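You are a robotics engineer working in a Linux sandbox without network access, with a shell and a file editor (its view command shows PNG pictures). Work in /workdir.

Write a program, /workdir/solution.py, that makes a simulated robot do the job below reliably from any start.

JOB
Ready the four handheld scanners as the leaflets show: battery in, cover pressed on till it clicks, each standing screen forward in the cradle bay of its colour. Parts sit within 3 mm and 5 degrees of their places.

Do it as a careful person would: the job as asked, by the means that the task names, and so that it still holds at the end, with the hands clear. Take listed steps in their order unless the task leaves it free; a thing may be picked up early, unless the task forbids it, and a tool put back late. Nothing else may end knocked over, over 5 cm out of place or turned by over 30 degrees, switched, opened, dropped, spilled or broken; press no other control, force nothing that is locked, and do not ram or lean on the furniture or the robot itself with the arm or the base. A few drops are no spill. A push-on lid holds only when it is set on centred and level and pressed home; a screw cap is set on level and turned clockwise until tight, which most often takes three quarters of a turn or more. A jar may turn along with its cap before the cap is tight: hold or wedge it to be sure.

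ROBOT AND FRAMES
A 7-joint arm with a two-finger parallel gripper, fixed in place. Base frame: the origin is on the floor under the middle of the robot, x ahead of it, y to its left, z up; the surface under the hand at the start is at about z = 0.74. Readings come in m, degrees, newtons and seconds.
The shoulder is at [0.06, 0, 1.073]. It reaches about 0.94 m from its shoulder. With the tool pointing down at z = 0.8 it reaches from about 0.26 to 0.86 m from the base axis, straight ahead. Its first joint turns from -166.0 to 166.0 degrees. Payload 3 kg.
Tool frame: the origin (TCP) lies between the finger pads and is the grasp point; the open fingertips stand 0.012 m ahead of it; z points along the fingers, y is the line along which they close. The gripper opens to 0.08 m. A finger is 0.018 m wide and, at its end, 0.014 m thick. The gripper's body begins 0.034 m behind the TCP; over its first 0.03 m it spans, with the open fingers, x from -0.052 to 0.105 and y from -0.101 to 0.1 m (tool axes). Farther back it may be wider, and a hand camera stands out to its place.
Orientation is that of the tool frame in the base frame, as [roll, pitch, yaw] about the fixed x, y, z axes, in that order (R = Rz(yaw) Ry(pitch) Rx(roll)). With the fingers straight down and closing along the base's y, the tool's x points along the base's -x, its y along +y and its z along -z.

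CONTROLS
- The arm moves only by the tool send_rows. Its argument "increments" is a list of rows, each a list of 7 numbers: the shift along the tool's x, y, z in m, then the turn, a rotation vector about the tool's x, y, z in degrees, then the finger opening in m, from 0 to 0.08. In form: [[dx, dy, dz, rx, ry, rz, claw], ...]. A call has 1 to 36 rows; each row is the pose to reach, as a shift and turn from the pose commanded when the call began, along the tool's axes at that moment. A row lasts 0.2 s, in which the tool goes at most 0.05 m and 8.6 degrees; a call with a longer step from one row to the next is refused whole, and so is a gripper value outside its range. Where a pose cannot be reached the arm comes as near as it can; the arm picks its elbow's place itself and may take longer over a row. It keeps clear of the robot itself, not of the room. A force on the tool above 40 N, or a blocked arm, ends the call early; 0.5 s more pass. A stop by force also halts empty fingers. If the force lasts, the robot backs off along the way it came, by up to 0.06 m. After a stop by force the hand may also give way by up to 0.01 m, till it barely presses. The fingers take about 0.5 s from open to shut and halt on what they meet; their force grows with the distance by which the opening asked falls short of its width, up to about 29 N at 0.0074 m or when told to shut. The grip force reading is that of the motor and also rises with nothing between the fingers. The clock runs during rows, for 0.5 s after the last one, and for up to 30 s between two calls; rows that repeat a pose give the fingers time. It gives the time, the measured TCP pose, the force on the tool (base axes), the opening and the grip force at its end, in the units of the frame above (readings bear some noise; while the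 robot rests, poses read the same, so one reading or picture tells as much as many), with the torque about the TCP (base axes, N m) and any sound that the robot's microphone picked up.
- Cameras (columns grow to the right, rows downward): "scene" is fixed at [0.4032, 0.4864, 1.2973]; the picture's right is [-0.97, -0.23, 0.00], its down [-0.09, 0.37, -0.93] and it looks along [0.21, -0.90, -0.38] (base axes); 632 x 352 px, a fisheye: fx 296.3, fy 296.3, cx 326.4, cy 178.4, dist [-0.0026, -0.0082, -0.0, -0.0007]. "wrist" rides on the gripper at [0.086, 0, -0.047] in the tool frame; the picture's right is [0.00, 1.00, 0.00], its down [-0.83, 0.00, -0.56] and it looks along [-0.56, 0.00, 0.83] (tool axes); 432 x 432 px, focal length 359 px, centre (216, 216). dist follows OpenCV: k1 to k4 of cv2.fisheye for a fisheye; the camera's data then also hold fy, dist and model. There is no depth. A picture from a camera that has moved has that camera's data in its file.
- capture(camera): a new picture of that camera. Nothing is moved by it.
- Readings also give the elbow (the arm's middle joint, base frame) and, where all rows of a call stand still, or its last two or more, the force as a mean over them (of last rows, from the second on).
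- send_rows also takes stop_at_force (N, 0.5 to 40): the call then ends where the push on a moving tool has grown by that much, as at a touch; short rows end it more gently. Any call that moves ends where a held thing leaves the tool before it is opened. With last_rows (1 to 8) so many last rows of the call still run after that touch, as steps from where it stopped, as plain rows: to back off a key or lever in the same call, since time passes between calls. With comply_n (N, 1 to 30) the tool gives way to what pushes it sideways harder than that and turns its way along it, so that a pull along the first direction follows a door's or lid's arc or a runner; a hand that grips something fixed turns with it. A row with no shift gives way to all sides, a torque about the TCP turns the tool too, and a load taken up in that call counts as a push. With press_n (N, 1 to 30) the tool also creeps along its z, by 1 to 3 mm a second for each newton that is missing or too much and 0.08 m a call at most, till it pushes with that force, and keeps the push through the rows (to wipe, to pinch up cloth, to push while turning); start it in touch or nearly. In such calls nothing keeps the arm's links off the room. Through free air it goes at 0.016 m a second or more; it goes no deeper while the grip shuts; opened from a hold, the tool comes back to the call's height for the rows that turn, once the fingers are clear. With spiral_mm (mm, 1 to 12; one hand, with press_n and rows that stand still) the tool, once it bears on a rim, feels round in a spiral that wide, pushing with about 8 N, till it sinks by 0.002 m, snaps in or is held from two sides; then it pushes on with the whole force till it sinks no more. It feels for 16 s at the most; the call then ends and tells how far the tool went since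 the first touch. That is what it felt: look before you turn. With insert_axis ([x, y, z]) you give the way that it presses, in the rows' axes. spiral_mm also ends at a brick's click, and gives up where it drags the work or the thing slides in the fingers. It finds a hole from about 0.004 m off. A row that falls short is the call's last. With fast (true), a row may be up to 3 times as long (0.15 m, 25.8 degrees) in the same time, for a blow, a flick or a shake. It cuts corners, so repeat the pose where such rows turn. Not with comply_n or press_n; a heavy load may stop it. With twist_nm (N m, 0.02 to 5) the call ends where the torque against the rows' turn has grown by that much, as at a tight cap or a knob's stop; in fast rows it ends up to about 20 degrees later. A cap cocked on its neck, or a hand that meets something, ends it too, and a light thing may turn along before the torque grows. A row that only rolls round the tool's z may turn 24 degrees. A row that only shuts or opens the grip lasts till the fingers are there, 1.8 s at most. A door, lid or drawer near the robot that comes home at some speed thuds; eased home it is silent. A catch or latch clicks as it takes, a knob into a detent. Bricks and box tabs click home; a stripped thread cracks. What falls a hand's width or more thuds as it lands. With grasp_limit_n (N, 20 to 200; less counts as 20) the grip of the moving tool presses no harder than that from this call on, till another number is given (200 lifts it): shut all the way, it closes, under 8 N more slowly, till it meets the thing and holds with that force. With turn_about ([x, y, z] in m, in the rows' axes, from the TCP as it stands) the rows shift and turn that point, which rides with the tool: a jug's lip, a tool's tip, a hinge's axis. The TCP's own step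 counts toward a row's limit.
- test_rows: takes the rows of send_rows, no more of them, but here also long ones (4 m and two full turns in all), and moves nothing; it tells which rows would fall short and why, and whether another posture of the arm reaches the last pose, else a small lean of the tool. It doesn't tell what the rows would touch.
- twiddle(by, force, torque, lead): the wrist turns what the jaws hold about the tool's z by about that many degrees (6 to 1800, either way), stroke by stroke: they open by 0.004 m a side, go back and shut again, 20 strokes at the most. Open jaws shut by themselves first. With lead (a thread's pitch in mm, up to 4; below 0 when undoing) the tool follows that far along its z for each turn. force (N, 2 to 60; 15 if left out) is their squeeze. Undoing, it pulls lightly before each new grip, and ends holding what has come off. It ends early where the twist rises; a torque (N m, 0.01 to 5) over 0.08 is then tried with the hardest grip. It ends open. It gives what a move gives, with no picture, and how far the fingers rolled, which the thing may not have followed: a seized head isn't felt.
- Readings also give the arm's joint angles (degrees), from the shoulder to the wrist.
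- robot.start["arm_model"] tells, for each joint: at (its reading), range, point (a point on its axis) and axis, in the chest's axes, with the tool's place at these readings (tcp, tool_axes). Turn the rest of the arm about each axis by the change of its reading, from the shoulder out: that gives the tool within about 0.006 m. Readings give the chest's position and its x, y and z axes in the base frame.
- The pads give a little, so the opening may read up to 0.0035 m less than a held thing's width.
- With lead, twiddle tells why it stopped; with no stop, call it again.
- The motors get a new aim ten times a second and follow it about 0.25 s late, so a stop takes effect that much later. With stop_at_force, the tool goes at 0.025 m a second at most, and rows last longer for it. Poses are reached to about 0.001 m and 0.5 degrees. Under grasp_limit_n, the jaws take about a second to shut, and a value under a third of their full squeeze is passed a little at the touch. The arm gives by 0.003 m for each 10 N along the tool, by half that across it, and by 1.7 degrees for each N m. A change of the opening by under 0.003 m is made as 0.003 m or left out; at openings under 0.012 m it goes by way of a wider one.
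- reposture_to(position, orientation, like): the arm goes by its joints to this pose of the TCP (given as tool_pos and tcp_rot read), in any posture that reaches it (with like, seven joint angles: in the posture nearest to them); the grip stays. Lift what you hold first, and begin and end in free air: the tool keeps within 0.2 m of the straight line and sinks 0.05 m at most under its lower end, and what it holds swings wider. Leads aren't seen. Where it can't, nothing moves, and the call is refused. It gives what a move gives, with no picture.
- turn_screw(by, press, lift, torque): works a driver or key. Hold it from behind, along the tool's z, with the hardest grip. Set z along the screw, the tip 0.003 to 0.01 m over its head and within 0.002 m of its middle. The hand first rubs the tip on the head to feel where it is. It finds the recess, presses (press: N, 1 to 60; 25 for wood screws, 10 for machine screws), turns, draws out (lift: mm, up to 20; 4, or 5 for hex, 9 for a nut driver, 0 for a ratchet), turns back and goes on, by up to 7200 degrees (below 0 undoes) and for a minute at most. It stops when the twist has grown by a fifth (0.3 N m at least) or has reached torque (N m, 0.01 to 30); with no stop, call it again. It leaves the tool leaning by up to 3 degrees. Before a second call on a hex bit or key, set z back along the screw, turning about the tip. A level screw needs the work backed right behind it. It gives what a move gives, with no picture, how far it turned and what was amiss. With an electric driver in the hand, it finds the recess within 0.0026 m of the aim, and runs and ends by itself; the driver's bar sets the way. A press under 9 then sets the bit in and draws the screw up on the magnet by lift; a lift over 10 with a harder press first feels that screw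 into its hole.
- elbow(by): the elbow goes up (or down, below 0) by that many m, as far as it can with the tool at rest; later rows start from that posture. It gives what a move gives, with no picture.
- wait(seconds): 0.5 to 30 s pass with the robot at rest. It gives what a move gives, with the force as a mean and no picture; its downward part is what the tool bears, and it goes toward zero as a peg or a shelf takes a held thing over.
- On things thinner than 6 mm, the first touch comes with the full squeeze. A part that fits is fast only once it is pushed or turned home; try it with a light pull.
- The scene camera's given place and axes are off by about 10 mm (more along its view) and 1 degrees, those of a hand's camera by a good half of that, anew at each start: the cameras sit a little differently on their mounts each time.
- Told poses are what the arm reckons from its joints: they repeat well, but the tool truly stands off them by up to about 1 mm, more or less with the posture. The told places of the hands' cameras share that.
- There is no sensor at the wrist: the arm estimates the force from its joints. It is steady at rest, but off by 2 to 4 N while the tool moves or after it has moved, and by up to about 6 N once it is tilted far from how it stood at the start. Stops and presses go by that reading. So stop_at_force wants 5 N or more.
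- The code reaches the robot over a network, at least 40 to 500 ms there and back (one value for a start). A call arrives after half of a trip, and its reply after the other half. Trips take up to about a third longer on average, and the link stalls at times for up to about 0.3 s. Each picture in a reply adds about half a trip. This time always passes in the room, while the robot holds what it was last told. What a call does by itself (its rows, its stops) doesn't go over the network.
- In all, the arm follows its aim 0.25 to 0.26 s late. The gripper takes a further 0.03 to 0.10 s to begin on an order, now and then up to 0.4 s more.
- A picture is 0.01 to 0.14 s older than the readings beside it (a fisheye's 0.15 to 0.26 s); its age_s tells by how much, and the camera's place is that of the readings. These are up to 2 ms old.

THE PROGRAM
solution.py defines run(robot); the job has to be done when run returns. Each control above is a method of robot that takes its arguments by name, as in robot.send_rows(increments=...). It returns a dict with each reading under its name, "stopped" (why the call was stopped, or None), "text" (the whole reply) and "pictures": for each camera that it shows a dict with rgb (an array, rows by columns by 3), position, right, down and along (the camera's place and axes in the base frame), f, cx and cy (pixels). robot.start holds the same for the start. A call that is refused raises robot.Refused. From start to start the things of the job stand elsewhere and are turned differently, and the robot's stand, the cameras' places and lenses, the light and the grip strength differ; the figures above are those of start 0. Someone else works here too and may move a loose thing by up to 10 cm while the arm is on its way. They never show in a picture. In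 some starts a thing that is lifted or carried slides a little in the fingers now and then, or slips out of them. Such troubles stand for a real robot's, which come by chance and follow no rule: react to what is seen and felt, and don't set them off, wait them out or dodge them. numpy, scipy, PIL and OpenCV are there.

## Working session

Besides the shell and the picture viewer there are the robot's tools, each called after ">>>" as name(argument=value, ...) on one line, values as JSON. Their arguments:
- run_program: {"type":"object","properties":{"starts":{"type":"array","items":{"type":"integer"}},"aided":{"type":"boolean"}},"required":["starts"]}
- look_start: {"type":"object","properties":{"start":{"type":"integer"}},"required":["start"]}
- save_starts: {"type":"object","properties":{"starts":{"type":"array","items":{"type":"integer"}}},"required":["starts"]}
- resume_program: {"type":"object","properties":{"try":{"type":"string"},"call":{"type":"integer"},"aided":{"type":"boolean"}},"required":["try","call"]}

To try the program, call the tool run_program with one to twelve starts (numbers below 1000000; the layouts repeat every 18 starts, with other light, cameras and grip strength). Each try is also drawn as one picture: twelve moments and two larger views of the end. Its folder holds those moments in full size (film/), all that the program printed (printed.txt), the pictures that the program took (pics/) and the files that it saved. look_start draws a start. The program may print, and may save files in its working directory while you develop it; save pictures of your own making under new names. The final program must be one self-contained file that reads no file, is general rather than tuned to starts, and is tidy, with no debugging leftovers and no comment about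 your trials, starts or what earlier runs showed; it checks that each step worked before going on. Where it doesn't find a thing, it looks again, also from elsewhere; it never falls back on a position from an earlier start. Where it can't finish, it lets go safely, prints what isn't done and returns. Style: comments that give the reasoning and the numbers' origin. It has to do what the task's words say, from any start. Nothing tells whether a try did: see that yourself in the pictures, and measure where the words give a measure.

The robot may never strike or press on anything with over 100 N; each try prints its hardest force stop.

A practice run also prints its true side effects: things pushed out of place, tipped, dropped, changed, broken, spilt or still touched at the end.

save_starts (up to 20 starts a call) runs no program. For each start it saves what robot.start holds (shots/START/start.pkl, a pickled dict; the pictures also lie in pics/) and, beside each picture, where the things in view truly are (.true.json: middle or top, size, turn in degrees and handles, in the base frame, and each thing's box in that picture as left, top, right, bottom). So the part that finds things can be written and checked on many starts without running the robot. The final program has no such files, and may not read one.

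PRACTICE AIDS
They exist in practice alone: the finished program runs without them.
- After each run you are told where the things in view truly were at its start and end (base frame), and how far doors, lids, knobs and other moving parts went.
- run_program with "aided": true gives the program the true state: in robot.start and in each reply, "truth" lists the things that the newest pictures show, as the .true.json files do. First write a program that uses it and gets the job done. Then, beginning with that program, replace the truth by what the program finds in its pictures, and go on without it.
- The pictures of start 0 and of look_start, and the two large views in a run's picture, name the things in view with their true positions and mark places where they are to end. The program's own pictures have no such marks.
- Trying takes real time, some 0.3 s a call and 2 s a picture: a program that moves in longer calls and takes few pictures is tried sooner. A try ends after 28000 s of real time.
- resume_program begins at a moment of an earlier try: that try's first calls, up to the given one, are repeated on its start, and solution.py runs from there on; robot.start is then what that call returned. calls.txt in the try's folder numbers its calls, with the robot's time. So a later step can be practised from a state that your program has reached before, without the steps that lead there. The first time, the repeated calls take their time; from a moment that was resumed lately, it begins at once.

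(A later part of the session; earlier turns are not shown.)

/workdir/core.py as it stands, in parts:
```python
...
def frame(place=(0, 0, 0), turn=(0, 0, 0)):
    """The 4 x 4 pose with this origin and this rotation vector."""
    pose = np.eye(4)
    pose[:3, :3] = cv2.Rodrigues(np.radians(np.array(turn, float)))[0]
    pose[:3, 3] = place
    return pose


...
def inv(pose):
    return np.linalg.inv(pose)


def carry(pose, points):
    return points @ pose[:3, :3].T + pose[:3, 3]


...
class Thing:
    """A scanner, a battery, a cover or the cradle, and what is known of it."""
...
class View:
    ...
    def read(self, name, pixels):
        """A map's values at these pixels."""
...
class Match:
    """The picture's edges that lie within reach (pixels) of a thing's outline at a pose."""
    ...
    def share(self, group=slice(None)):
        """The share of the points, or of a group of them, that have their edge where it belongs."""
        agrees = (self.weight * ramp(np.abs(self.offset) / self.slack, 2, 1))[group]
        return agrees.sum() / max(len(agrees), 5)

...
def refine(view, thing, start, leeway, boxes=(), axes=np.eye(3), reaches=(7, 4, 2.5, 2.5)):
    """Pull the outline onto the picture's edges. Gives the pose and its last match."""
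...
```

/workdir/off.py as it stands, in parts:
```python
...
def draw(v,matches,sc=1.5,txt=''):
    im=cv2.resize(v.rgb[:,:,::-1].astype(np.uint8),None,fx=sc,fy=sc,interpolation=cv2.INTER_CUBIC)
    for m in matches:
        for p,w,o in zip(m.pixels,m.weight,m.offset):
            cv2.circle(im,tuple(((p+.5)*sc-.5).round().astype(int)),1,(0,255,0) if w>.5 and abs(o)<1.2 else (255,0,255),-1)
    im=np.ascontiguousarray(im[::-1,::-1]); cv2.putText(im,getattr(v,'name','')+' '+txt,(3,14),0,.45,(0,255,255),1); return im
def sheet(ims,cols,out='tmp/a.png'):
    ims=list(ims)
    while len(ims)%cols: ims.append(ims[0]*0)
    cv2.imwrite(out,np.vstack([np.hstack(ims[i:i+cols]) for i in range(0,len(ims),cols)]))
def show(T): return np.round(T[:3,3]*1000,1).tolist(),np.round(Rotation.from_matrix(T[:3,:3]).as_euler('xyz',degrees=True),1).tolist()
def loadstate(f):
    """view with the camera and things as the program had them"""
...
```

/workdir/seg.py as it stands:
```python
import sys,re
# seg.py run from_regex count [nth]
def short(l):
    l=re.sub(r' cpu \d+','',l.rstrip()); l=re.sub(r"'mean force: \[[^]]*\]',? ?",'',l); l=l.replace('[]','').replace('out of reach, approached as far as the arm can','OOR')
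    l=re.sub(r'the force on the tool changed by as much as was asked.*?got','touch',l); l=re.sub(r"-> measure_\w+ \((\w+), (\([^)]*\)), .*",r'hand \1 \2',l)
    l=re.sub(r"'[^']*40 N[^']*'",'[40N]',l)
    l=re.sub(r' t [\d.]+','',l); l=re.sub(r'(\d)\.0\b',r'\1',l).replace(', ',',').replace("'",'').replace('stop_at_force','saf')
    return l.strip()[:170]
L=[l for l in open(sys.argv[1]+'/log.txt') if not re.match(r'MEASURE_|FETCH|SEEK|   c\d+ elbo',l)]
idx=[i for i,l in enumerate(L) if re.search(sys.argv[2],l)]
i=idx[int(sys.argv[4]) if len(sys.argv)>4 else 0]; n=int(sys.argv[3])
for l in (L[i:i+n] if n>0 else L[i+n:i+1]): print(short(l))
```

View /workdir/runs/021_start0/film.png

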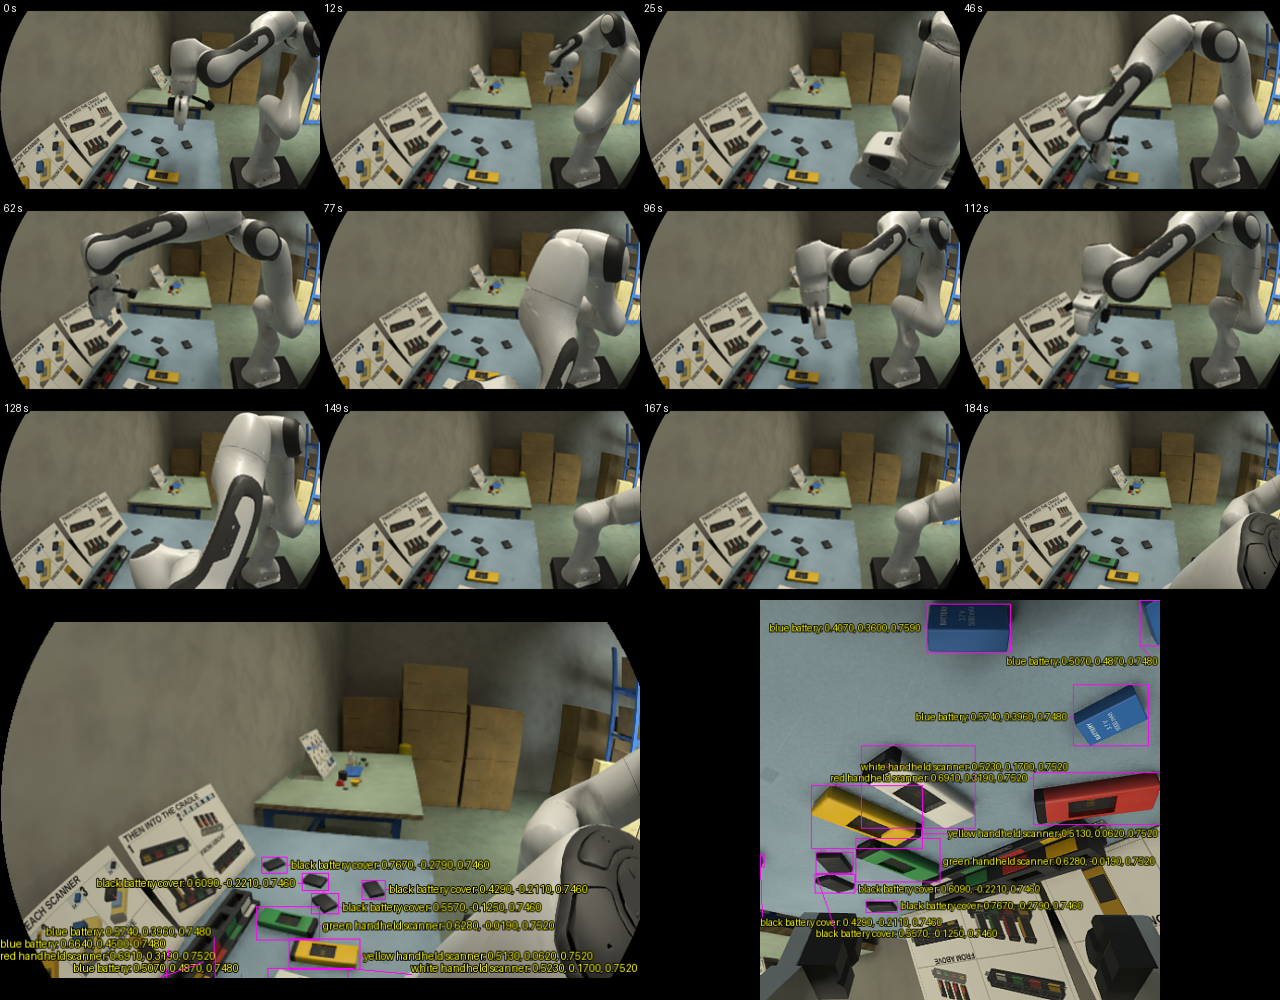

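```bash
cd /workdir && python3 seg.py runs/021_start3 'INJECT drop cover' 90 | grep -v 'fit contradicted [a-z]* scanner' | cut -c1-150
```

```text
!! INJECT drop cover 9 of 18
c197 send 9  [607.2,195.6,815.5] F [0.1,-0.2,-0.7] o 0.0457 24.6 q [20,29,0,120,0,31,-22]
c198 send 2  [607.4,195.7,815.5] F [-0.2,0.2,-0.6] o 0.0517 0.1 q [20,29,0,120,0,31,-22]
c199 send 2  [607.4,195.7,815.5] F [-0.1,0.3,-0.7] o 0 19.2 q [20,29,0,120,0,31,-22]
!! SETBACK the cover slipped out of the fingers
RECOVER
c200 send 3  [608.1,195.8,839.8] F [-0.2,1,0] o 0 19.6 q [20,26,0,120,0,34,-22]
c201 send 9  [608.5,195.4,980.5] F [-0.9,0.4,-1] o 0 19.8 q [19,12,1,118,0,51,-22]
c202 send 17  [562.7,261.8,1024.8] F [0.6,-0.2,-0.2] o 0 19.7 q [27,7,-2,117,10,58,75]
LOOK v061 c203
c204 send 14  [531.9,169.1,1024.7] F [-1,0.3,-1.1] o 0 19.9 q [22,0,-2,125,0,64,0]
LOOK v062 c205
c206 send 14  [614.1,114.7,1024.5] F [-1.9,0.8,0.1] o 0 19.8 q [16,7,-3,117,-9,58,-76]
LOOK v063 c207
c208 send 17  [687,209.6,1024.4] F [-1.1,0.5,-1.3] o 0 19.9 q [13,18,6,104,-4,51,-168]
LOOK v064 c209
-> seek
FIT red scanner cover
SET_DOWN
REACH_FOR cover
SET_DOWN
c210 send 19  [689.5,-289.3,834.2] F [-0.2,1.7,0.2] o 0.0798 0 q [-12,43,-14,92,14,46,-136]
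LOOK v065 c211
c212 send 2  [687.6,-288,835] F [-0.6,0.9,-0.1] o 0.0597 0 q [-12,43,-14,93,14,46,-136]
c213 send 18 {saf: 7} [687.8,-287.9,754.4] F [-0.9,1,1] o 0.0597 0.1 q [-14,52,-12,90,14,40,-136]
-> lower [0.8,0.4,-0.4] [0.33,-0.1]
-> reach_for ([0.69,-24.697,0.755,127.764,0],(0.06),(0.046))
c214 send 2  [688.4,-287.7,754.6] F [-1.2,0.5,0.8] o 0.0457 25 q [-14,52,-12,90,14,40,-136]
c215 send 4  [688.5,-287.6,811.9] F [-1.5,1.6,-0.8] o 0.0457 24.7 q [-13,45,-14,92,14,44,-136]
LINE_UP red scanner cover
c216 send 24  [466.9,365.7,819.8] F [0,0,0.2] o 0.0457 25.1 q [28,25,13,127,-11,29,-149]
c217 send 4  [444,380.9,820] F [-0.5,0.8,-0.1] o 0.0457 25 q [31,24,13,129,-11,28,-150]
LOOK v066 c218
hand True ([-2.4,-0.4,9.7],[-180,0,180])
fit measure_scanner red scanner q 0.78 seen 0.38 d ([-1.5,0.2,0.2],[0,0,-0.2]) (T,red handh,[-0.4,-0.6,0.5],112,0)
c219 send 3  [448,381.3,797] F [-0.8,0.7,0.1] o 0.0457 25.2 q [32,28,12,127,-12,26,-150]
c220 send 8 {saf: 7} [447.6,382.2,779.7] F [-1.3,-0.2,2.1] o 0.0457 24.7 q [32,30,11,127,-13,24,-148] ["stopped in row 8: touch"]
-> lower [0.1,0.6,1] [-0.1,-0]
LOOK v067 c221
fit measure_scanner red scanner q 0.71 seen 0.26 d ([-1.4,1.4,0.1],[0,0,0.7]) (T,red handh,[0.4,-1.3,0.6],112,0)
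c222 send 7 {press_n: 16} [448.4,382.5,778.3] F [-2.6,-3,14.8] o 0.0457 25 q [32,31,11,126,-14,24,-148] [heard: snap]
c223 send 1  [446.9,381.9,778.6] F [-0.8,0.8,-1] o 0.0457 25.4 q [32,30,11,127,-14,24,-148]
c224 send 2  [447.2,382.1,779.5] F [-1.6,0.1,0.2] o 0.0578 0.2 q [32,30,11,127,-14,24,-148]
c225 send 4  [447,382.4,860.1] F [-0.3,0.5,-0.9] o 0.0578 0.1 q [28,19,16,129,-9,33,-151]
CHECK_SEAT red scanner cover
LOOK v068 c226
fit measure_scanner red scanner q 0.97 seen 0.46 d ([-0.3,-1,0.2],[0,0,-0.3]) (T,red handh,[0.3,-0.3,0.8],112,0)
fit check_seat cover q 0.95 seen 1.00 d ([0.9,-0,-0.6],[-0.5,1.2,-0.1]) (T,black bat,[0,-1.1,0.7],112,0)
FIT green scanner cover
SET_DOWN
REACH_FOR cover
SET_DOWN
c227 send 24  [763.5,-38.5,840.6] F [-1,0.6,-0.9] o 0.0798 0 q [14,46,-21,88,20,49,-49]
c228 send 8  [778.2,-167.7,835.1] F [-0.6,0.8,0.1] o 0.0798 0 q [7,54,-28,77,27,56,-26]
LOOK v069 c229
c230 send 2  [776.4,-167.4,835] F [0,0.3,0.3] o 0.0597 0.1 q [7,54,-28,77,27,55,-26]
c231 send 18 {saf: 7} [776.2,-167.9,755.5] F [-0.7,1,1.7] o 0.0597 0.1 q [4,62,-24,74,29,50,-26]
-> lower [0.1,-0.4,0.7] [-0.32,0.1]
-> reach_for ([0.735,-13.166,0.755,12.485,0],(0.06),(0.046))
c232 send 2  [776.2,-167.8,755.5] F [-0.9,1.4,0.4] o 0.0457 25.1 q [4,62,-24,74,29,50,-26]
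c233 send 4  [776.1,-168.3,813.9] F [-0.1,0.4,-1.7] o 0.0457 25.1 q [7,56,-28,77,28,54,-26]
LINE_UP green scanner cover
c235 send 10  [633.2,7.5,819.2] F [0.8,-0.2,-0.5] o 0.0457 24.7 q [25,30,-23,121,21,33,-13]
LOOK v070 c236
hand True ([1.4,-0.4,8],[-180,0,-180])
fit measure_scanner green scanner q 0.84 seen 0.52 d ([0.4,-0.2,-0.3],[0,0,-0.1]) (T,green han,[0,-0.5,0.8],90,0)
c237 send 3  [633.6,7.8,794.9] F [1,0.1,0.4] o 0.0457 24.9 q [23,33,-21,120,23,30,-15]
c238 send 7 {saf: 7} [634.9,8.2,780.4] F [-1,0.3,0.9] o 0.0457 25.4 q [22,35,-20,120,24,29,-16] ["stopped in row 7: touch"]
-> lower [1.1,0.4,3.1] [-0.2,0.2]
LOOK v071 c239
fit measure_scanner green scanner q 0.79 seen 0.30 d ([-1.6,-0.5,-0.3],[0,0,-0]) (T,green han,[-0.4,-0,0.5],90,0)
c240 send 7 {press_n: 16} [635.6,8,779.2] F [-6.1,0.2,15.5] o 0.0457 24.3 q [22,35,-20,119,24,29,-16] [heard: snap]
c241 send 1  [634.9,8,779.3] F [-0.1,0.2,0.5] o 0.0457 24.8 q [22,35,-20,120,24,28,-15]
c242 send 2  [634.8,8,779.2] F [-0.5,0.1,-0.2] o 0.0578 0.2 q [22,35,-20,120,24,28,-15]
c243 send 4  [634,8.3,859.1] F [-0.3,1.3,-0.9] o 0.0578 0 q [26,25,-25,122,17,36,-11]
CHECK_SEAT green scanner cover
LOOK v072 c244
fit measure_scanner green scanner q 0.84 seen 0.58 d ([-0.4,0.3,0.4],[0,0,-0.1]) (T,green han,[0,-0.4,0.9],90,0)
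fit check_seat cover q 1.00 seen 1.00 d ([0.2,-0,-0.5],[0.1,-0.2,-0.2]) (T,black bat,[0.2,-0.3,0.9],-90,0)
FIT white scanner cover
SET_DOWN
SHIFT cover
REACH_FOR cover
SET_DOWN
c246 send 13  [598.8,312.6,832.2] F [-0.4,-0.1,0.7] o 0.0798 0.1 q [60,35,-28,114,-8,31,87]
LOOK v073 c247
c248 send 6  [626.9,286.7,834.1] F [-1.7,0.6,0.2] o 0.0798 0 q [38,34,-12,108,10,39,63]
LOOK v074 c249
```

```bash
cd /workdir && python3 seg.py runs/021_start3 'INJECT drop yellow' 60 | cut -c1-150
```

```text
!! INJECT drop yellow scanner 2 of 3
c323 send 2  [789.7,281.5,936.6] F [1.3,0.7,-2.1] o 0.056 24.7 q [23,44,-2,76,-5,48,25]
c324 send 2  [790.1,281.2,935.9] F [1,0.2,1.7] o 0.061 0.1 q [23,44,-2,76,-5,48,25]
c325 send 2  [790.2,280.9,936] F [0.2,0.3,1.8] o 0 20 q [23,44,-2,76,-5,48,25]
!! SETBACK the yellow scanner slipped out of the fingers
RECOVER
c326 send 2  [790.2,280.8,936] F [0.1,0.3,1.8] o 0 19.8 q [23,44,-2,76,-5,48,25]
c327 send 4  [790.1,281,980.2] F [-1.1,0.1,-1.6] o 0 19.5 q [23,41,-2,74,-5,52,25]
c328 send 12  [733,345.3,1024.5] F [-1.3,-0.6,-0.2] o 0 20 q [28,45,-4,59,11,78,76]
LOOK v099 c329
c330 send 14  [706,251.2,1024] F [-1.3,0.7,1.4] o 0 19.7 q [18,34,4,75,-2,79,1]
LOOK v100 c331
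c332 send 14  [789.9,199.8,1024.1] F [-1,1.6,0.1] o 0 19.6 q [11,45,12,58,-16,79,-74]
LOOK v101 c333
c334 send 17  [780.7,280.1,1036.6] F [0.4,0.8,0.7] o 0 19.6 q [-1,34,28,87,-30,41,-152]
LOOK v102 c335
fit in_berth yellow scanner q 0.77 seen 0.77 d ([1,-2.3,3],[0.8,-6.2,1.4]) (T,yellow ha,[-1.8,0.8,0.1],90,94)
fit in_berth yellow scanner q 0.42 seen 0.72 d ([-10.4,-0.5,3.5],[-2.2,-1.9,0.4]) (T,yellow ha,[-1.3,-1,-11.3],90,94)
fit in_berth yellow scanner q 0.63 seen 0.73 d ([2.1,1.5,3.6],[3.4,-4.6,-1.2]) (T,yellow ha,[-1.1,-3.1,1.3],90,94)
fit in_berth yellow scanner q 0.24 seen 0.96 d ([1.7,-1.2,-0.6],[-0.4,3.7,1.6]) (T,yellow ha,[-5.4,-0.4,0.9],90,94)
c336 send 22  [245.2,320.6,1020.2] F [-1.2,-0.4,-2] o 0 19.6 q [30,-16,28,139,6,77,-6]
LOOK v103 c337
c338 send 7  [343.7,237.4,1020.4] F [-3.2,1.3,-1.7] o 0 19.4 q [20,-14,19,139,4,77,-4]
LOOK v104 c339
c340 send 7  [407.4,126.2,1020.7] F [-1.6,0.7,-0.8] o 0 19.8 q [10,-14,10,139,2,77,-2]
LOOK v105 c341
c342 send 7  [429.5,-0.3,1020.8] F [0.1,1.2,-1] o 0 19.7 q [0,-14,0,139,0,77,0]
LOOK v106 c343
c344 send 7  [407.8,-126.4,1020.4] F [-1.4,0.7,-0.8] o 0 19.7 q [-10,-14,-10,139,-2,77,2]
LOOK v107 c345
c346 send 7  [343.7,-238.2,1019.7] F [-1.2,0.8,-0.6] o 0 19.7 q [-20,-14,-19,139,-4,77,4]
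LOOK v108 c347
c348 send 7  [245,-320.2,1020.3] F [-0.4,1.1,0.7] o 0 19.4 q [-30,-16,-28,139,-6,77,6]
LOOK v109 c349
c350 send 7  [265.5,-354.8,1040.5] F [-1.4,1.2,0.1] o 0 19.9 q [-32,-24,-26,146,-13,57,10]
LOOK v110 c351
c353 send 8  [374.5,-263.5,1040.3] F [-1.5,-0.8,-0.8] o 0 19.6 q [-37,-22,-3,146,-1,56,2]
LOOK v111 c354
c355 send 8  [445.2,-140.2,1040.4] F [0,-0.2,-1.3] o 0 19.4 q [-25,-22,5,146,2,56,-2]
LOOK v112 c356
c357 send 8  [470.1,-0.4,1040.3] F [-0.5,0.1,0.4] o 0 19.9 q [-15,-23,15,146,6,56,-5]
LOOK v113 c358
c359 send 8  [445.1,140,1039.8] F [1.5,-0.3,0.8] o 0 19.4 q [-3,-24,22,146,10,56,-8]
LOOK v114 c360
c362 send 8  [374.3,263.6,1040.2] F [0.4,-0.2,0] o 0 19.7 q [8,-26,31,146,15,57,-12]
LOOK v115 c363
c365 send 8  [265,355.4,1040.3] F [-0.3,-0.5,0.4] o 0 19.7 q [32,-24,27,146,13,57,-10]
LOOK v116 c366
fit contradicted white scanner q 0.83 seen 1.00 d ([-0.2,0.6,0.6],[0,0,0.2]) (T,white han,[0.2,-0.8,0.9],-2,0)
c368 send 8  [335.1,476.5,960.2] F [-0.9,0.9,-0.5] o 0 20.1 q [47,11,13,121,-3,53,2]
LOOK v117 c369
c370 send 9  [481.2,353.8,960.8] F [-1.7,-0.2,-0.8] o 0 19.2 q [36,11,4,121,-1,53,1]
LOOK v118 c371
c372 send 9  [577,188.3,960.8] F [-0.4,1.5,-1.4] o 0 19.6 q [25,11,-5,121,1,53,-1]
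LOOK v119 c373
c374 send 9  [610.7,0.4,959.8] F [-1.3,0.4,-0.4] o 0 19.5 q [13,11,-14,121,3,53,-2]
LOOK v120 c375
c376 send 9  [576.1,-187.7,959.6] F [-0.7,1.8,0.9] o 0 19.3 q [5,12,-26,121,6,53,-4]
LOOK v121 c377
c379 send 9  [481.3,-353.5,959.7] F [-0.3,1.3,0.4] o 0 19.4 q [-7,13,-34,121,9,54,-6]
```

```bash
cd /workdir && python3 seg.py runs/021_start3 'SHIFT cover' 42 | grep -v 'fit contradicted [a-z]* scanner' | cut -c1-150; python3 - <<'E'
from off import *
ims=[]
for n in (62,73,74,75,76,77):
    v,b=loadstate('runs/021_start3/v%03d.pkl'%n)
    ms=[Match(v,t,t.pose,2.5) for t in b.parts if not t.lost]
    ims.append(draw(v,ms,1))
    print(n,[(show(t.pose)) for t in b.parts if t.kind=='cover'], [(t['centre'],t.get('yaw'),t.get('tilt')) for t in v.truth if 'cover' in t['name'] and abs(t['centre'][1]-.28)<.05])
sheet(ims,3)
E
```

```text
SHIFT cover
REACH_FOR cover
SET_DOWN
c246 send 13  [598.8,312.6,832.2] F [-0.4,-0.1,0.7] o 0.0798 0.1 q [60,35,-28,114,-8,31,87]
LOOK v073 c247
c248 send 6  [626.9,286.7,834.1] F [-1.7,0.6,0.2] o 0.0798 0 q [38,34,-12,108,10,39,63]
LOOK v074 c249
c250 send 6  [599.8,312.9,832.5] F [0.7,0,-0.1] o 0.0798 0.2 q [59,35,-27,114,-9,31,87]
LOOK v075 c251
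c252 send 6  [627.9,286.5,835.2] F [-1,0.9,-0.2] o 0.0798 0 q [38,34,-11,107,10,40,64]
LOOK v076 c253
c254 send 6  [599.7,312.2,832.5] F [0.5,-0.9,-0.5] o 0.0798 0.1 q [59,35,-27,114,-10,31,88]
LOOK v077 c255
!! SETBACK the cover does not keep still
RECOVER
c256 send 2  [599.3,311.9,840.2] F [0.2,0.2,-1] o 0.0798 0 q [59,34,-27,114,-10,32,88]
-> seek
FIT white scanner cover
SET_DOWN
REACH_FOR cover
SET_DOWN
c257 send 6  [634.7,279.1,835] F [-0.4,-0.9,0.5] o 0.0798 0.1 q [36,35,-11,107,10,39,62]
LOOK v078 c258
!! SETBACK there is no way to take the cover
RECOVER
c259 send 2  [634.6,279.1,840] F [0.1,-0.8,-0.2] o 0.0798 0 q [36,34,-11,107,10,40,63]
-> seek
FIT white scanner cover
SET_DOWN
SHIFT cover
REACH_FOR cover
SET_DOWN
c260 send 6  [599.9,313.1,832.6] F [-0.1,-0.7,0.6] o 0.0798 0 q [58,35,-26,114,-10,31,88]
LOOK v079 c261
c262 send 6  [627.9,286.3,835] F [0,1.2,1] o 0.0798 0 q [37,34,-10,108,9,39,64]
LOOK v080 c263
c264 send 6  [599.5,313.2,832.1] F [-0.9,0.5,-0.5] o 0.0798 0 q [58,35,-26,114,-10,31,88]
LOOK v081 c265
c266 send 6  [627.6,286.3,835.2] F [-0.7,1.6,-0.3] o 0.0798 0.1 q [37,34,-10,108,9,39,65]
LOOK v082 c267
c268 send 6  [599.3,312.6,832.2] F [-0.1,0.1,-1.6] o 0.0798 0.1 q [58,35,-26,114,-11,30,89]
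LOOK v083 c269
62 [([689.1, -289.0, 746.8], [0.0, 0.0, 103.4]), ([777.8, -167.4, 746.8], [0.0, 0.0, -0.8])] [([0.634, 0.28, 0.746], -133.0, 180)]
73 [([635.1, 279.0, 746.8], [180.0, -0.0, -42.9])] [([0.634, 0.28, 0.746], -133.0, 180)]
74 [([635.2, 279.3, 746.8], [-0.0, -0.0, -43.1])] [([0.634, 0.28, 0.746], -133.0, 180)]
75 [([634.9, 279.7, 746.8], [180.0, -0.0, -43.0])] [([0.634, 0.28, 0.746], -133.0, 180)]
76 [([635.3, 279.4, 746.8], [-0.0, -0.0, -43.1])] [([0.634, 0.28, 0.746], -133.0, 180)]
77 [([634.9, 279.7, 746.8], [180.0, -0.0, -42.9])] [([0.634, 0.28, 0.746], -133.0, 180)]
```

View /workdir/tmp/a.png

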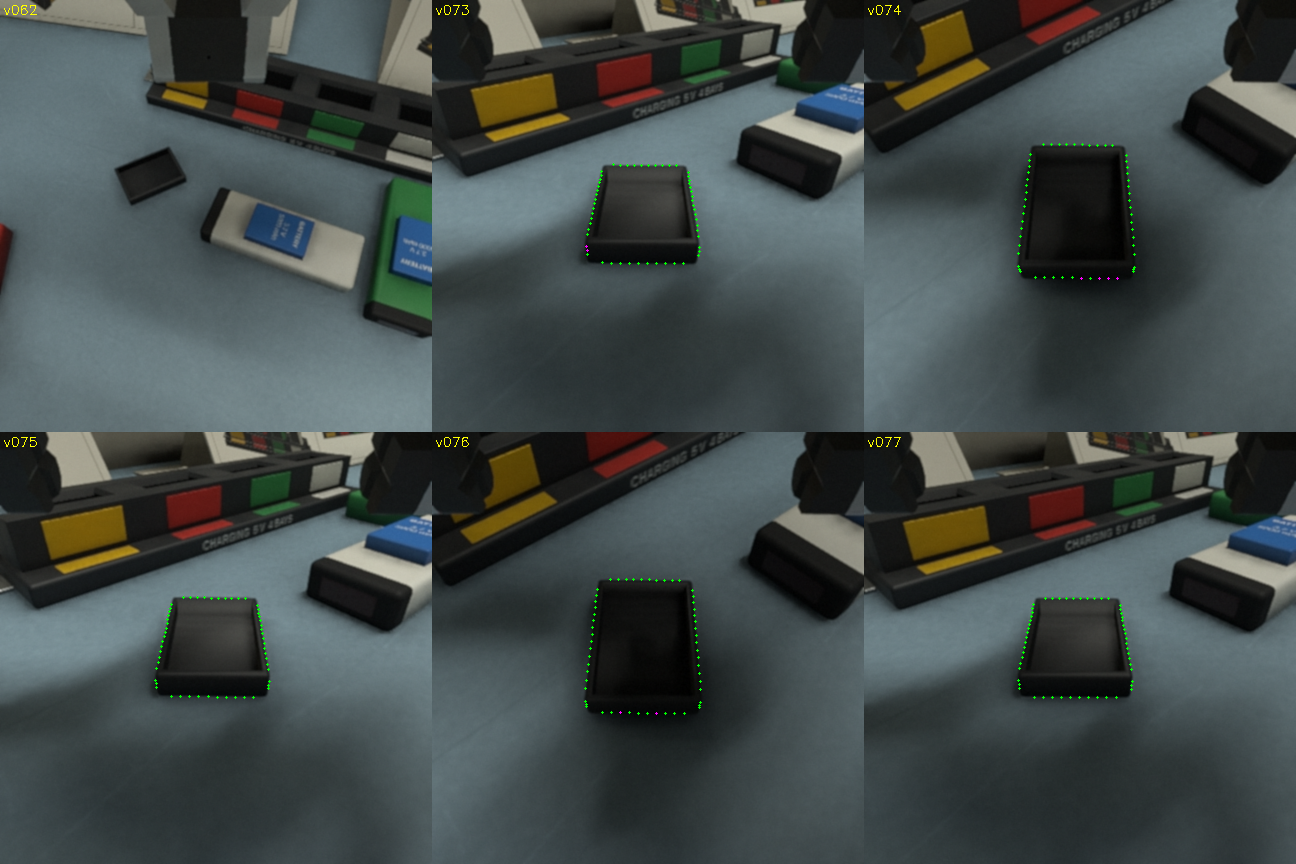

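```bash
cd /workdir && python3 seg.py runs/021_start5 'cover has slid' -14 | cut -c1-150; echo; python3 seg.py runs/021_start5 'cover has slid' 36 | cut -c1-150
```

```text
REACH_FOR cover
SET_DOWN
c245 send 22  [798.3,244.1,833.2] F [-1.3,-1.1,1] o 0.0796 0.1 q [20,60,-3,59,3,61,-26]
LOOK v073 c246
c247 send 2  [798.6,243.1,835.8] F [-1.5,-0.8,1] o 0.0596 0 q [20,60,-3,60,3,60,-26]
c248 send 18 {saf: 7} [798.8,243.3,755.7] F [0.1,-0.1,1.7] o 0.0596 0.2 q [20,69,-2,55,3,56,-26]
-> lower [0.2,-0.4,0.3] [0.13,0.2]
-> reach_for ([0.778,18.261,0.755,24.813,0],(0.06),(0.046))
c249 send 2  [798.7,243.5,755.7] F [0.6,0.1,0.6] o 0.0456 33.4 q [20,69,-3,55,3,56,-26]
c250 send 4  [798.8,243.5,814] F [0.1,-0.1,-0.5] o 0.0456 32.6 q [20,62,-3,59,3,58,-26]
LINE_UP green scanner cover
c251 send 11  [622.7,398.3,819.2] F [0.2,-0.4,-0.3] o 0.0456 33.1 q [40,43,-6,93,5,44,6]
LOOK v074 c252
hand True ([11.9,1.1,2.8],[180,0,180])
!! SETBACK the cover has slid in the fingers

!! SETBACK the cover has slid in the fingers
RECOVER
c253 send 3  [622.2,397.6,840.9] F [-0.6,-0.2,0.1] o 0.0456 32.7 q [40,41,-6,94,5,45,6]
-> seek
FIT green scanner cover
SET_DOWN
c254 send 8  [507.2,301.5,813.3] F [0.4,-0.1,0.6] o 0.0456 32.3 q [38,24,-4,129,3,27,-2]
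LOOK v075 c255
?? HELD cover truly off by [-12.9,-1.1,6.5] tilt 0 vs 0
c256 send 13 {saf: 7} [507.4,301.8,755.8] F [0,-0.3,2.7] o 0.0456 31.8 q [37,33,-3,127,4,20,-3]
-> lower [-0.3,-0.2,0.4] [-0.1,0.1]
c257 send 2  [507.3,301.8,755.6] F [-0.5,0,0.3] o 0.0576 0.1 q [37,33,-3,127,4,20,-3]
c258 send 4  [507.5,301.4,836.1] F [-0.3,0.1,0] o 0.0576 0 q [38,21,-4,130,3,29,-2]
LOOK v076 c259
REACH_FOR cover
SET_DOWN
c260 send 4  [507.7,302.7,834.9] F [-0.1,-0.9,1.2] o 0.0796 0 q [38,22,-4,129,3,29,-2]
LOOK v077 c261
c262 send 2  [507.7,302.7,834.9] F [-0.1,-1,1.2] o 0.0596 0.2 q [38,22,-4,129,3,29,-2]
c263 send 17 {saf: 7} [507.5,302.4,755.2] F [0.2,0.7,2.2] o 0.0596 0 q [38,33,-3,127,5,20,-4]
-> lower [0.1,-0.3,-0.2] [0.26,0.1]
-> reach_for ([0.54,34.085,0.755,0.056,0],(0.06),(0.046))
c264 send 2  [507.4,302.4,755.2] F [-0.5,0.7,1.5] o 0.0456 33 q [38,33,-3,127,5,20,-4]
c265 send 4  [507.2,302.3,813.4] F [0,0.1,-0.9] o 0.0456 32.8 q [39,24,-4,129,4,26,-3]
LINE_UP green scanner cover
c266 send 8  [623.1,398.5,819.9] F [-1.6,-1.6,0.3] o 0.0456 33 q [40,43,-5,93,5,44,6]
LOOK v078 c267
hand True ([-4.7,1.1,2.5],[-180,0,-180])
!! SETBACK the cover has slid in the fingers
RECOVER
c268 send 3  [623.1,398.4,840.4] F [-0.2,-0.7,-0.4] o 0.0456 32.8 q [40,41,-5,94,5,46,6]
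-> seek
FIT green scanner cover
SET_DOWN
c269 send 8  [507.6,302,813.5] F [0.2,-0.5,0.4] o 0.0456 32.4 q [38,24,-4,129,3,27,-2]
LOOK v079 c270
```

```bash
cd /workdir && python3 seg.py runs/021_start7 'INJECT drop battery' 130 | grep -v 'fit contradicted' | grep -v '^c[0-9]* send' | cut -c1-150
```

```text
!! INJECT drop battery 6 of 8
!! SETBACK the battery slipped out of the fingers
RECOVER
LOOK v020 c61
LOOK v021 c63
LOOK v022 c65
LOOK v023 c67
-> seek
FIT red scanner battery
SHIFT red scanner
REACH_FOR red scanner
SET_DOWN
LOOK v024 c70
-> lower [-0.2,0.3,-0.4] [0.21,0.1]
-> reach_for ([0.635,64.746,0.758,50.442,0],(0.0694),(0.0554))
SET_DOWN
!! INJECT drop red scanner 4 of 6
!! SETBACK the red scanner slipped out of the fingers
RECOVER
LOOK v025 c81
LOOK v026 c83
LOOK v027 c85
LOOK v028 c87
fit in_berth red scanner q 0.00 seen 0.00 d ([0,0,0],[0,0,0]) (T,green han,[-12.2,238.4,80.5],135,0)
fit in_berth red scanner q 0.00 seen 0.16 d ([0,0,0],[0,0,0]) (T,green han,[-12.2,238.4,80.5],135,0)
fit in_berth red scanner q 0.00 seen 0.00 d ([0,0,0],[0,0,0]) (T,green han,[-12.2,238.4,80.5],135,0)
fit in_berth red scanner q 0.00 seen 0.00 d ([0,0,0],[0,0,0]) (T,green han,[-12.2,238.4,80.5],135,0)
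-> seek
FIT red scanner battery
SHIFT red scanner
REACH_FOR red scanner
SET_DOWN
LOOK v029 c89
-> lower [0.2,0.5,-0.1] [-0.07,0.1]
-> reach_for ([0.544,66.876,0.758,44.49,0],(0.0694),(0.0554))
SET_DOWN
LOOK v030 c95
-> lower [0.3,-0.1,0] [0.2,-0]
LOOK v031 c99
SET_DOWN
SHIFT battery
REACH_FOR battery
SET_DOWN
LOOK v032 c101
!! SETBACK the battery is no longer where it was
RECOVER
LOOK v033 c105
LOOK v034 c107
LOOK v035 c109
LOOK v036 c111
-> seek
FIT red scanner battery
SHIFT red scanner
REACH_FOR red scanner
SET_DOWN
LOOK v037 c114
-> lower [0.3,0.2,-0.1] [0.13,0.2]
-> reach_for ([0.482,75.839,0.758,47.334,0],(0.0694),(0.0554))
SET_DOWN
LOOK v038 c120
-> lower [0.4,-0.4,-0.2] [0.1,0]
LOOK v039 c124
SET_DOWN
REACH_FOR battery
SET_DOWN
```

```bash
cd /workdir && python3 seg.py runs/021_start7 'LOOK v039' 200 | grep -v 'fit in_berth' | grep -v '^c[0-9]* send' | grep -v '^SET_DOWN\|^-> lower\|contradicted [a-z]* scanner' | head -75 | cut -c1-150;  python3 - <<'E'
from off import *
ims=[]
for r,n in ((7,21),(7,32),(7,34),(5,74),(5,78),(5,82)):
    v,b=loadstate('runs/021_start%d/v%03d.pkl'%(r,n))
    ms=[Match(v,t,t.pose,2.5) for t in b.parts if not t.lost] if r==7 else [Match(v,Thing('cover'),v.tool@v.in_hand,2.5)]
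    ims.append(draw(v,ms,1))
    if r==7: print(n,[(show(t.pose)) for t in b.parts if t.kind=='battery'], [(t['centre'],t.get('yaw'),t.get('tilt')) for t in v.truth if 'blue' in t['name']])
sheet(ims,3)
E
```

```text
LOOK v039 c124
REACH_FOR battery
LOOK v040 c126
fit contradicted battery q 0.00 seen 1.00 d ([-0,0,0],[0,0,-0]) (T,blue batt,[-81.7,-19.9,1.9],-145,0)
!! SETBACK the battery is no longer where it was
RECOVER
LOOK v041 c130
LOOK v042 c132
LOOK v043 c134
LOOK v044 c136
fit contradicted battery q 0.72 seen 1.00 d ([0.1,-0.2,-0.1],[0,0,-0.2]) (T,blue batt,[-1.1,0.1,2.5],-145,0)
-> seek
FIT red scanner battery
SHIFT red scanner
REACH_FOR red scanner
LOOK v045 c138
-> reach_for ([0.521,67.985,0.758,46.929,0],(0.0694),(0.0554))
!! INJECT drop red scanner 2 of 5
!! SETBACK the red scanner slipped out of the fingers
RECOVER
LOOK v046 c149
LOOK v047 c151
LOOK v048 c153
LOOK v049 c155
fit contradicted battery q 0.00 seen 1.00 d ([-0,0,-0],[0,0,-0]) (T,red handh,[41.1,3.1,22.3],-149,0)
fit contradicted battery q 0.00 seen 1.00 d ([-0,0,-0],[0,0,-0]) (T,red handh,[41.1,3.1,22.3],-149,0)
fit contradicted battery q 0.00 seen 1.00 d ([-0,0,-0],[0,0,-0]) (T,red handh,[41.1,3.1,22.3],-149,0)
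fit contradicted battery q 0.00 seen 1.00 d ([-0,0,-0],[0,0,-0]) (T,red handh,[41.1,3.1,22.3],-149,0)
-> seek
FIT red scanner battery
SHIFT red scanner
REACH_FOR red scanner
LOOK v050 c157
-> reach_for ([0.487,71.732,0.758,49.341,0],(0.0694),(0.0554))
LOOK v051 c163
LOOK v052 c167
SHIFT battery
REACH_FOR battery
LOOK v053 c169
fit contradicted battery q 0.00 seen 1.00 d ([0,0,0],[0,0,-0]) (T,blue batt,[-72.5,-42.7,2],-146,0)
!! SETBACK the battery is no longer where it was
FIT green scanner battery
REACH_FOR battery
LOOK v054 c171
-> reach_for ([0.768,74.344,0.763,-36.003,0],(0.052),(0.038))
LINE_UP green scanner battery
LOOK v055 c178
hand True ([-0,0.8,13.7],[180,0,180])
fit measure_scanner green scanner q 0.84 seen 0.57 d ([-1,-0.6,0.5],[0,0,-0]) (T,green han,[-1,1.3,2.1],135,0)
LOOK v056 c181
fit measure_scanner green scanner q 0.81 seen 0.50 d ([-0.5,0.1,-0.5],[0,0,-0.2]) (T,green han,[-0.6,0.6,1.6],135,0)
CHECK_SEAT green scanner battery
LOOK v057 c184
fit measure_scanner green scanner q 0.87 seen 0.93 d ([0.1,-0.1,0.2],[0,0,0.1]) (T,green han,[-0.7,0.6,1.8],135,0)
fit check_seat battery q 1.00 seen 0.78 d ([0,0.3,-0.4],[-0.2,1.2,-0.1]) (T,blue batt,[-1.2,0.8,1.9],-45,0)
FIT white scanner battery
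SHIFT battery
REACH_FOR battery
LOOK v058 c187
-> reach_for ([0.834,77.671,0.759,-15.695,18],(0.07200000000000001),(0.058))
LOOK v059 c193
LOOK v060 c197
REACH_FOR battery
LOOK v061 c199
-> reach_for ([0.54,82.037,0.763,90.173,0],(0.052),(0.038))
LINE_UP white scanner battery
!! SETBACK the battery slipped out of the fingers
RECOVER
LOOK v062 c208
LOOK v063 c210
LOOK v064 c212
LOOK v065 c214
LOOK v066 c218
LOOK v067 c220
LOOK v068 c222
21 [([238.0, 813.8, 750.2], [0.0, 0.0, 151.9]), ([267.1, 738.5, 750.2], [0.0, 0.0, 38.4])] [([0.269, 0.739, 0.748], -52.0, 0), ([0.298, 0.611, 0.772], -154.0, 0), ([0.445, 0.363, 0.764], -44.0, 0), ([0.24, 0.815, 0.748], 62.0, 0)]
32 [([238.9, 814.2, 750.2], [0.0, 0.0, 151.9]), ([267.9, 739.1, 750.2], [0.0, 0.0, 38.5]), ([248.8, 527.0, 773.8], [180.0, 0.5, -58.7])] [([0.269, 0.739, 0.748], -52.0, 0), ([0.149, 0.488, 0.772], -137.0, 0), ([0.445, 0.363, 0.764], -44.0, 0), ([0.24, 0.815, 0.748], 62.0, 0)]
34 [([238.9, 814.2, 750.2], [0.0, 0.0, 151.9]), ([267.7, 738.5, 750.2], [0.0, 0.0, 38.6])] [([0.269, 0.739, 0.748], -52.0, 0), ([0.149, 0.488, 0.772], -137.0, 0), ([0.445, 0.363, 0.764], -44.0, 0), ([0.24, 0.815, 0.748], 62.0, 0)]
```

View /workdir/tmp/a.png

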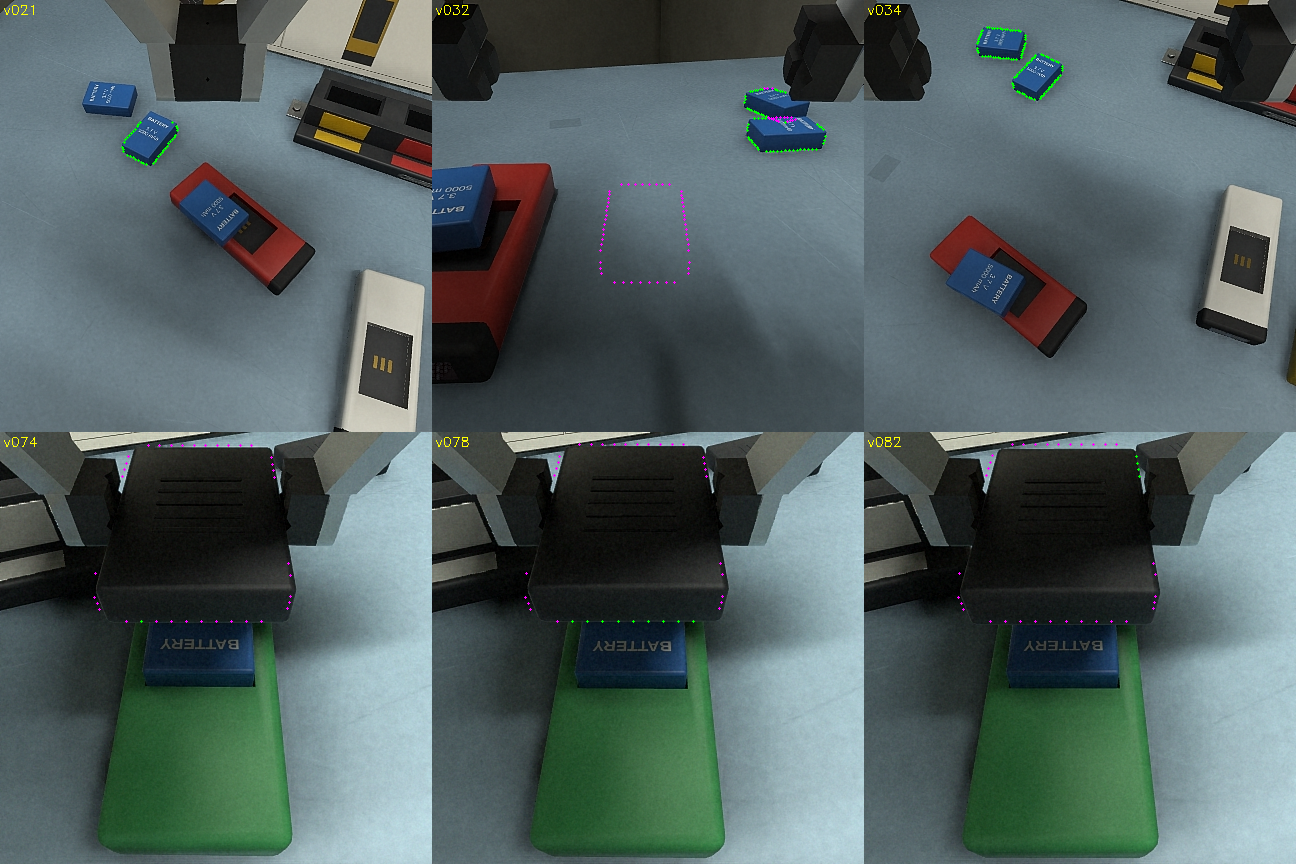

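```bash
cd /workdir && cat tmp/inh3.py; for s in 1 2 3 4 5 7; do echo start $s; grep -A1 "^MEASURE_PART" runs/021_start$s/log.txt | grep -o 'True, (\[[^]]*\]' | sed 's/True, (//' | tr '\n' ' '; echo; done; grep -n "def measure_part" -A22 tmp/src_020/p8_job.py
```

```text
exec(open('/workdir/off.py').read())
ims=[]
for r in sys.argv[1:]:
    L=open(r+'/log.txt').read().split('\n')
    for i,l in enumerate(L):
        if l.startswith('MEASURE_PART'):
            f=r+'/'+[x for x in L[i-4:i] if 'LOOK' in x][-1].split()[1]+'.pkl'
            v,b=loadstate(f); k=v.heldname; nom=v.in_hand.copy(); nom[:3,3]=[0,0,0.013 if k=='battery' else 0.008]; out=[]; ms=[]
            for g in [(0,0,0),(0,0,4),(-4,0,0),(4,0,0),(8,0,0)]:
                pose,m=refine(v,Thing(k),v.tool@frame(np.array(g)/1000)@nom,SLID,(),v.tool[:3,:3]); ms.append(m)
                out.append('%s %.2f/%.2f'%(np.round(((inv(v.tool)@pose)[:3,3]-nom[:3,3])*1000,1),m.quality,m.share()))
            print(v.name,k[:3],' '.join(out).replace('  ',' ')); ims.append(draw(v,ms[:1],1.5)[100:500,124:524])
sheet(ims,4)
start 1
[0.4, -0.7, 13.7] [1.5, -0.3, 13.2] [1.3, -0.4, 13.8] [1.5, -0.4, 13.1] [1.2, -0.4, 7.9] [0.4, -0.4, 10.1] [1.1, -0.4, 8.0] [0.4, -0.4, 9.5] 
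start 2
[0.8, 1.0, 13.6] [0.6, 0.5, 13.1] [1.4, -0.4, 13.4] [1.3, 1.2, 12.9] [0.3, 1.2, 8.0] [1.8, 1.2, 6.7] [1.2, 1.2, 7.6] [-0.9, 1.2, 8.4] [-0.8, 1.2, 8.0] 
start 3
[0.3, -0.4, 13.0] [-0.9, 0.8, 13.3] [0.0, -0.6, 13.6] [-0.5, -0.1, 12.9] [-0.1, -0.4, 13.5] [1.4, -0.4, 8.1] [-2.4, -0.4, 9.7] [1.4, -0.4, 8.0] 
start 4
[-0.4, 1.4, 13.8] [0.9, -0.1, 13.5] [0.9, -0.5, 13.5] [0.7, -0.3, 17.1] [0.5, -0.2, 16.8] [0.3, -0.2, 8.6] [1.0, -0.2, 7.3] [1.1, -0.2, 7.5] [1.0, -0.2, 7.3] 
start 5
[-0.2, -0.8, 16.2] [0.6, 1.0, 13.2] [0.8, -1.0, 13.9] [0.7, -0.7, 13.3] [0.8, 1.1, 12.6] [-0.1, 1.1, 8.0] [2.9, 1.1, 6.6] [11.9, 1.1, 2.8] [-4.7, 1.1, 2.5] [11.4, 1.1, 4.0] [11.7, 1.1, 2.5] [11.6, 1.1, 2.8] [12.2, 1.1, 2.2] [0.1, 1.1, 9.0] 
start 7
[1.2, 0.6, 12.8] [-0.0, 0.8, 13.7] [1.5, 0.7, 13.0] [0.5, 0.7, 8.7] [-2.2, 0.7, 11.8] [-2.3, 0.7, 11.9] [0.4, 0.7, 7.8] 
261:    def measure_part(self, view):
262-        """Measure how the held part sits in the fingers: it may have slid.
263-
264-        Too little of it shows to tell a tilt. If it is too dark to make out, it is taken not to
265-        have moved; the height at which it touches down will tell otherwise.
266-        """
267-        part, tool, best = self.held, view.tool, -1
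268-        for guess in [frame(x * X) @ self.in_hand for x in (0, -0.004, 0.004, -0.008, 0.008)]:
269-            pose, match = refine(view, part, tool @ guess, SLID, (), tool[:3, :3])
270-            in_hand = inv(tool) @ pose
271-            # The pads centre it, so a fit to one side has caught a wrong edge.
272-            if abs(in_hand[1, 3]) < 0.0015 and match.share() > 0.4 and match.quality > best + 0.15:
273-                self.in_hand, best = in_hand, match.quality
274-        view.held = part.boxes(tool @ self.in_hand, 0.002)
275-
276-    def holds_squarely(self, kind):
277-        """Whether the hand has such a part, in a hold that lets it be seated."""
278-        if self.held is None or self.held.kind != kind or self.grip.width != 2 * HALF[kind][1]:
279-            return False
280-        x, _, z = carry(inv(self.in_hand), FINGERTIP * Z)
281-        tips = z + HALF[kind][2] - TIP_HEIGHT[kind]      # how much higher than they should be
282-        return angle(self.in_hand[:3, 2], -Z) < 4 and abs(x) < 0.01 and -0.003 < tips < 0.005
283-
```

```bash
cd /workdir && grep -n "^SLID" tmp/src_020/*.py; ls -d runs/01[5-9]* runs/02* | cut -d_ -f1 | uniq -c; cat > tmp/inh4.py <<'E'
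exec(open('/workdir/off.py').read())
import os
rows=[]
for r in sorted(glob.glob('runs/01[6-9]_*')+glob.glob('runs/02[01]_*')):
    if not os.path.exists(r+'/log.txt'): continue
    L=open(r+'/log.txt').read().split('\n')
    for i,l in enumerate(L):
        if l.startswith('MEASURE_PART'):
            f=r+'/'+[x for x in L[i-6:i] if 'LOOK' in x][-1].split()[1]+'.pkl'
            try: v,b=loadstate(f)
            except Exception as e: continue
            k=v.heldname; nom=v.in_hand.copy(); nom[:3,3]=[0,0,0.013 if k=='battery' else 0.008]
            T=None
            if v.truth:
                c=[t for t in v.truth if ('blue' if k=='battery' else 'cover') in t['name']]
                if c:
                    t=min(c,key=lambda t:np.linalg.norm((v.tool@nom)[:3,3]-t['centre'])); T=(carry(inv(v.tool),np.array(t['centre']))-nom[:3,3])*1000
                    if np.linalg.norm(T)>20: T=None
            fits=[]
            for g in [(0,0,0),(-4,0,0),(4,0,0),(-8,0,0),(8,0,0),(0,0,4),(0,2,0),(0,-2,0)]:
                pose,m=refine(v,Thing(k),v.tool@frame(np.array(g)/1000)@nom,(0.002,0.002,0.002,0,0,0),(),v.tool[:3,:3])
                fits.append((*(((inv(v.tool)@pose)[:3,3]-nom[:3,3])*1000),m.quality,m.share()))
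            rows.append((f,k,T,np.array(fits)))
pickle.dump(rows,open('tmp/inh4.pkl','wb')); print(len(rows))
E
python3 tmp/inh4.py
```

```text
tmp/src_020/p3_see.py:10:SLID = (0.005, 0.001, 0.002, 0, 0, 0)
      6 runs/015
     12 runs/016
     10 runs/017
     10 runs/018
     12 runs/019
     12 runs/020
      8 runs/021
377
```

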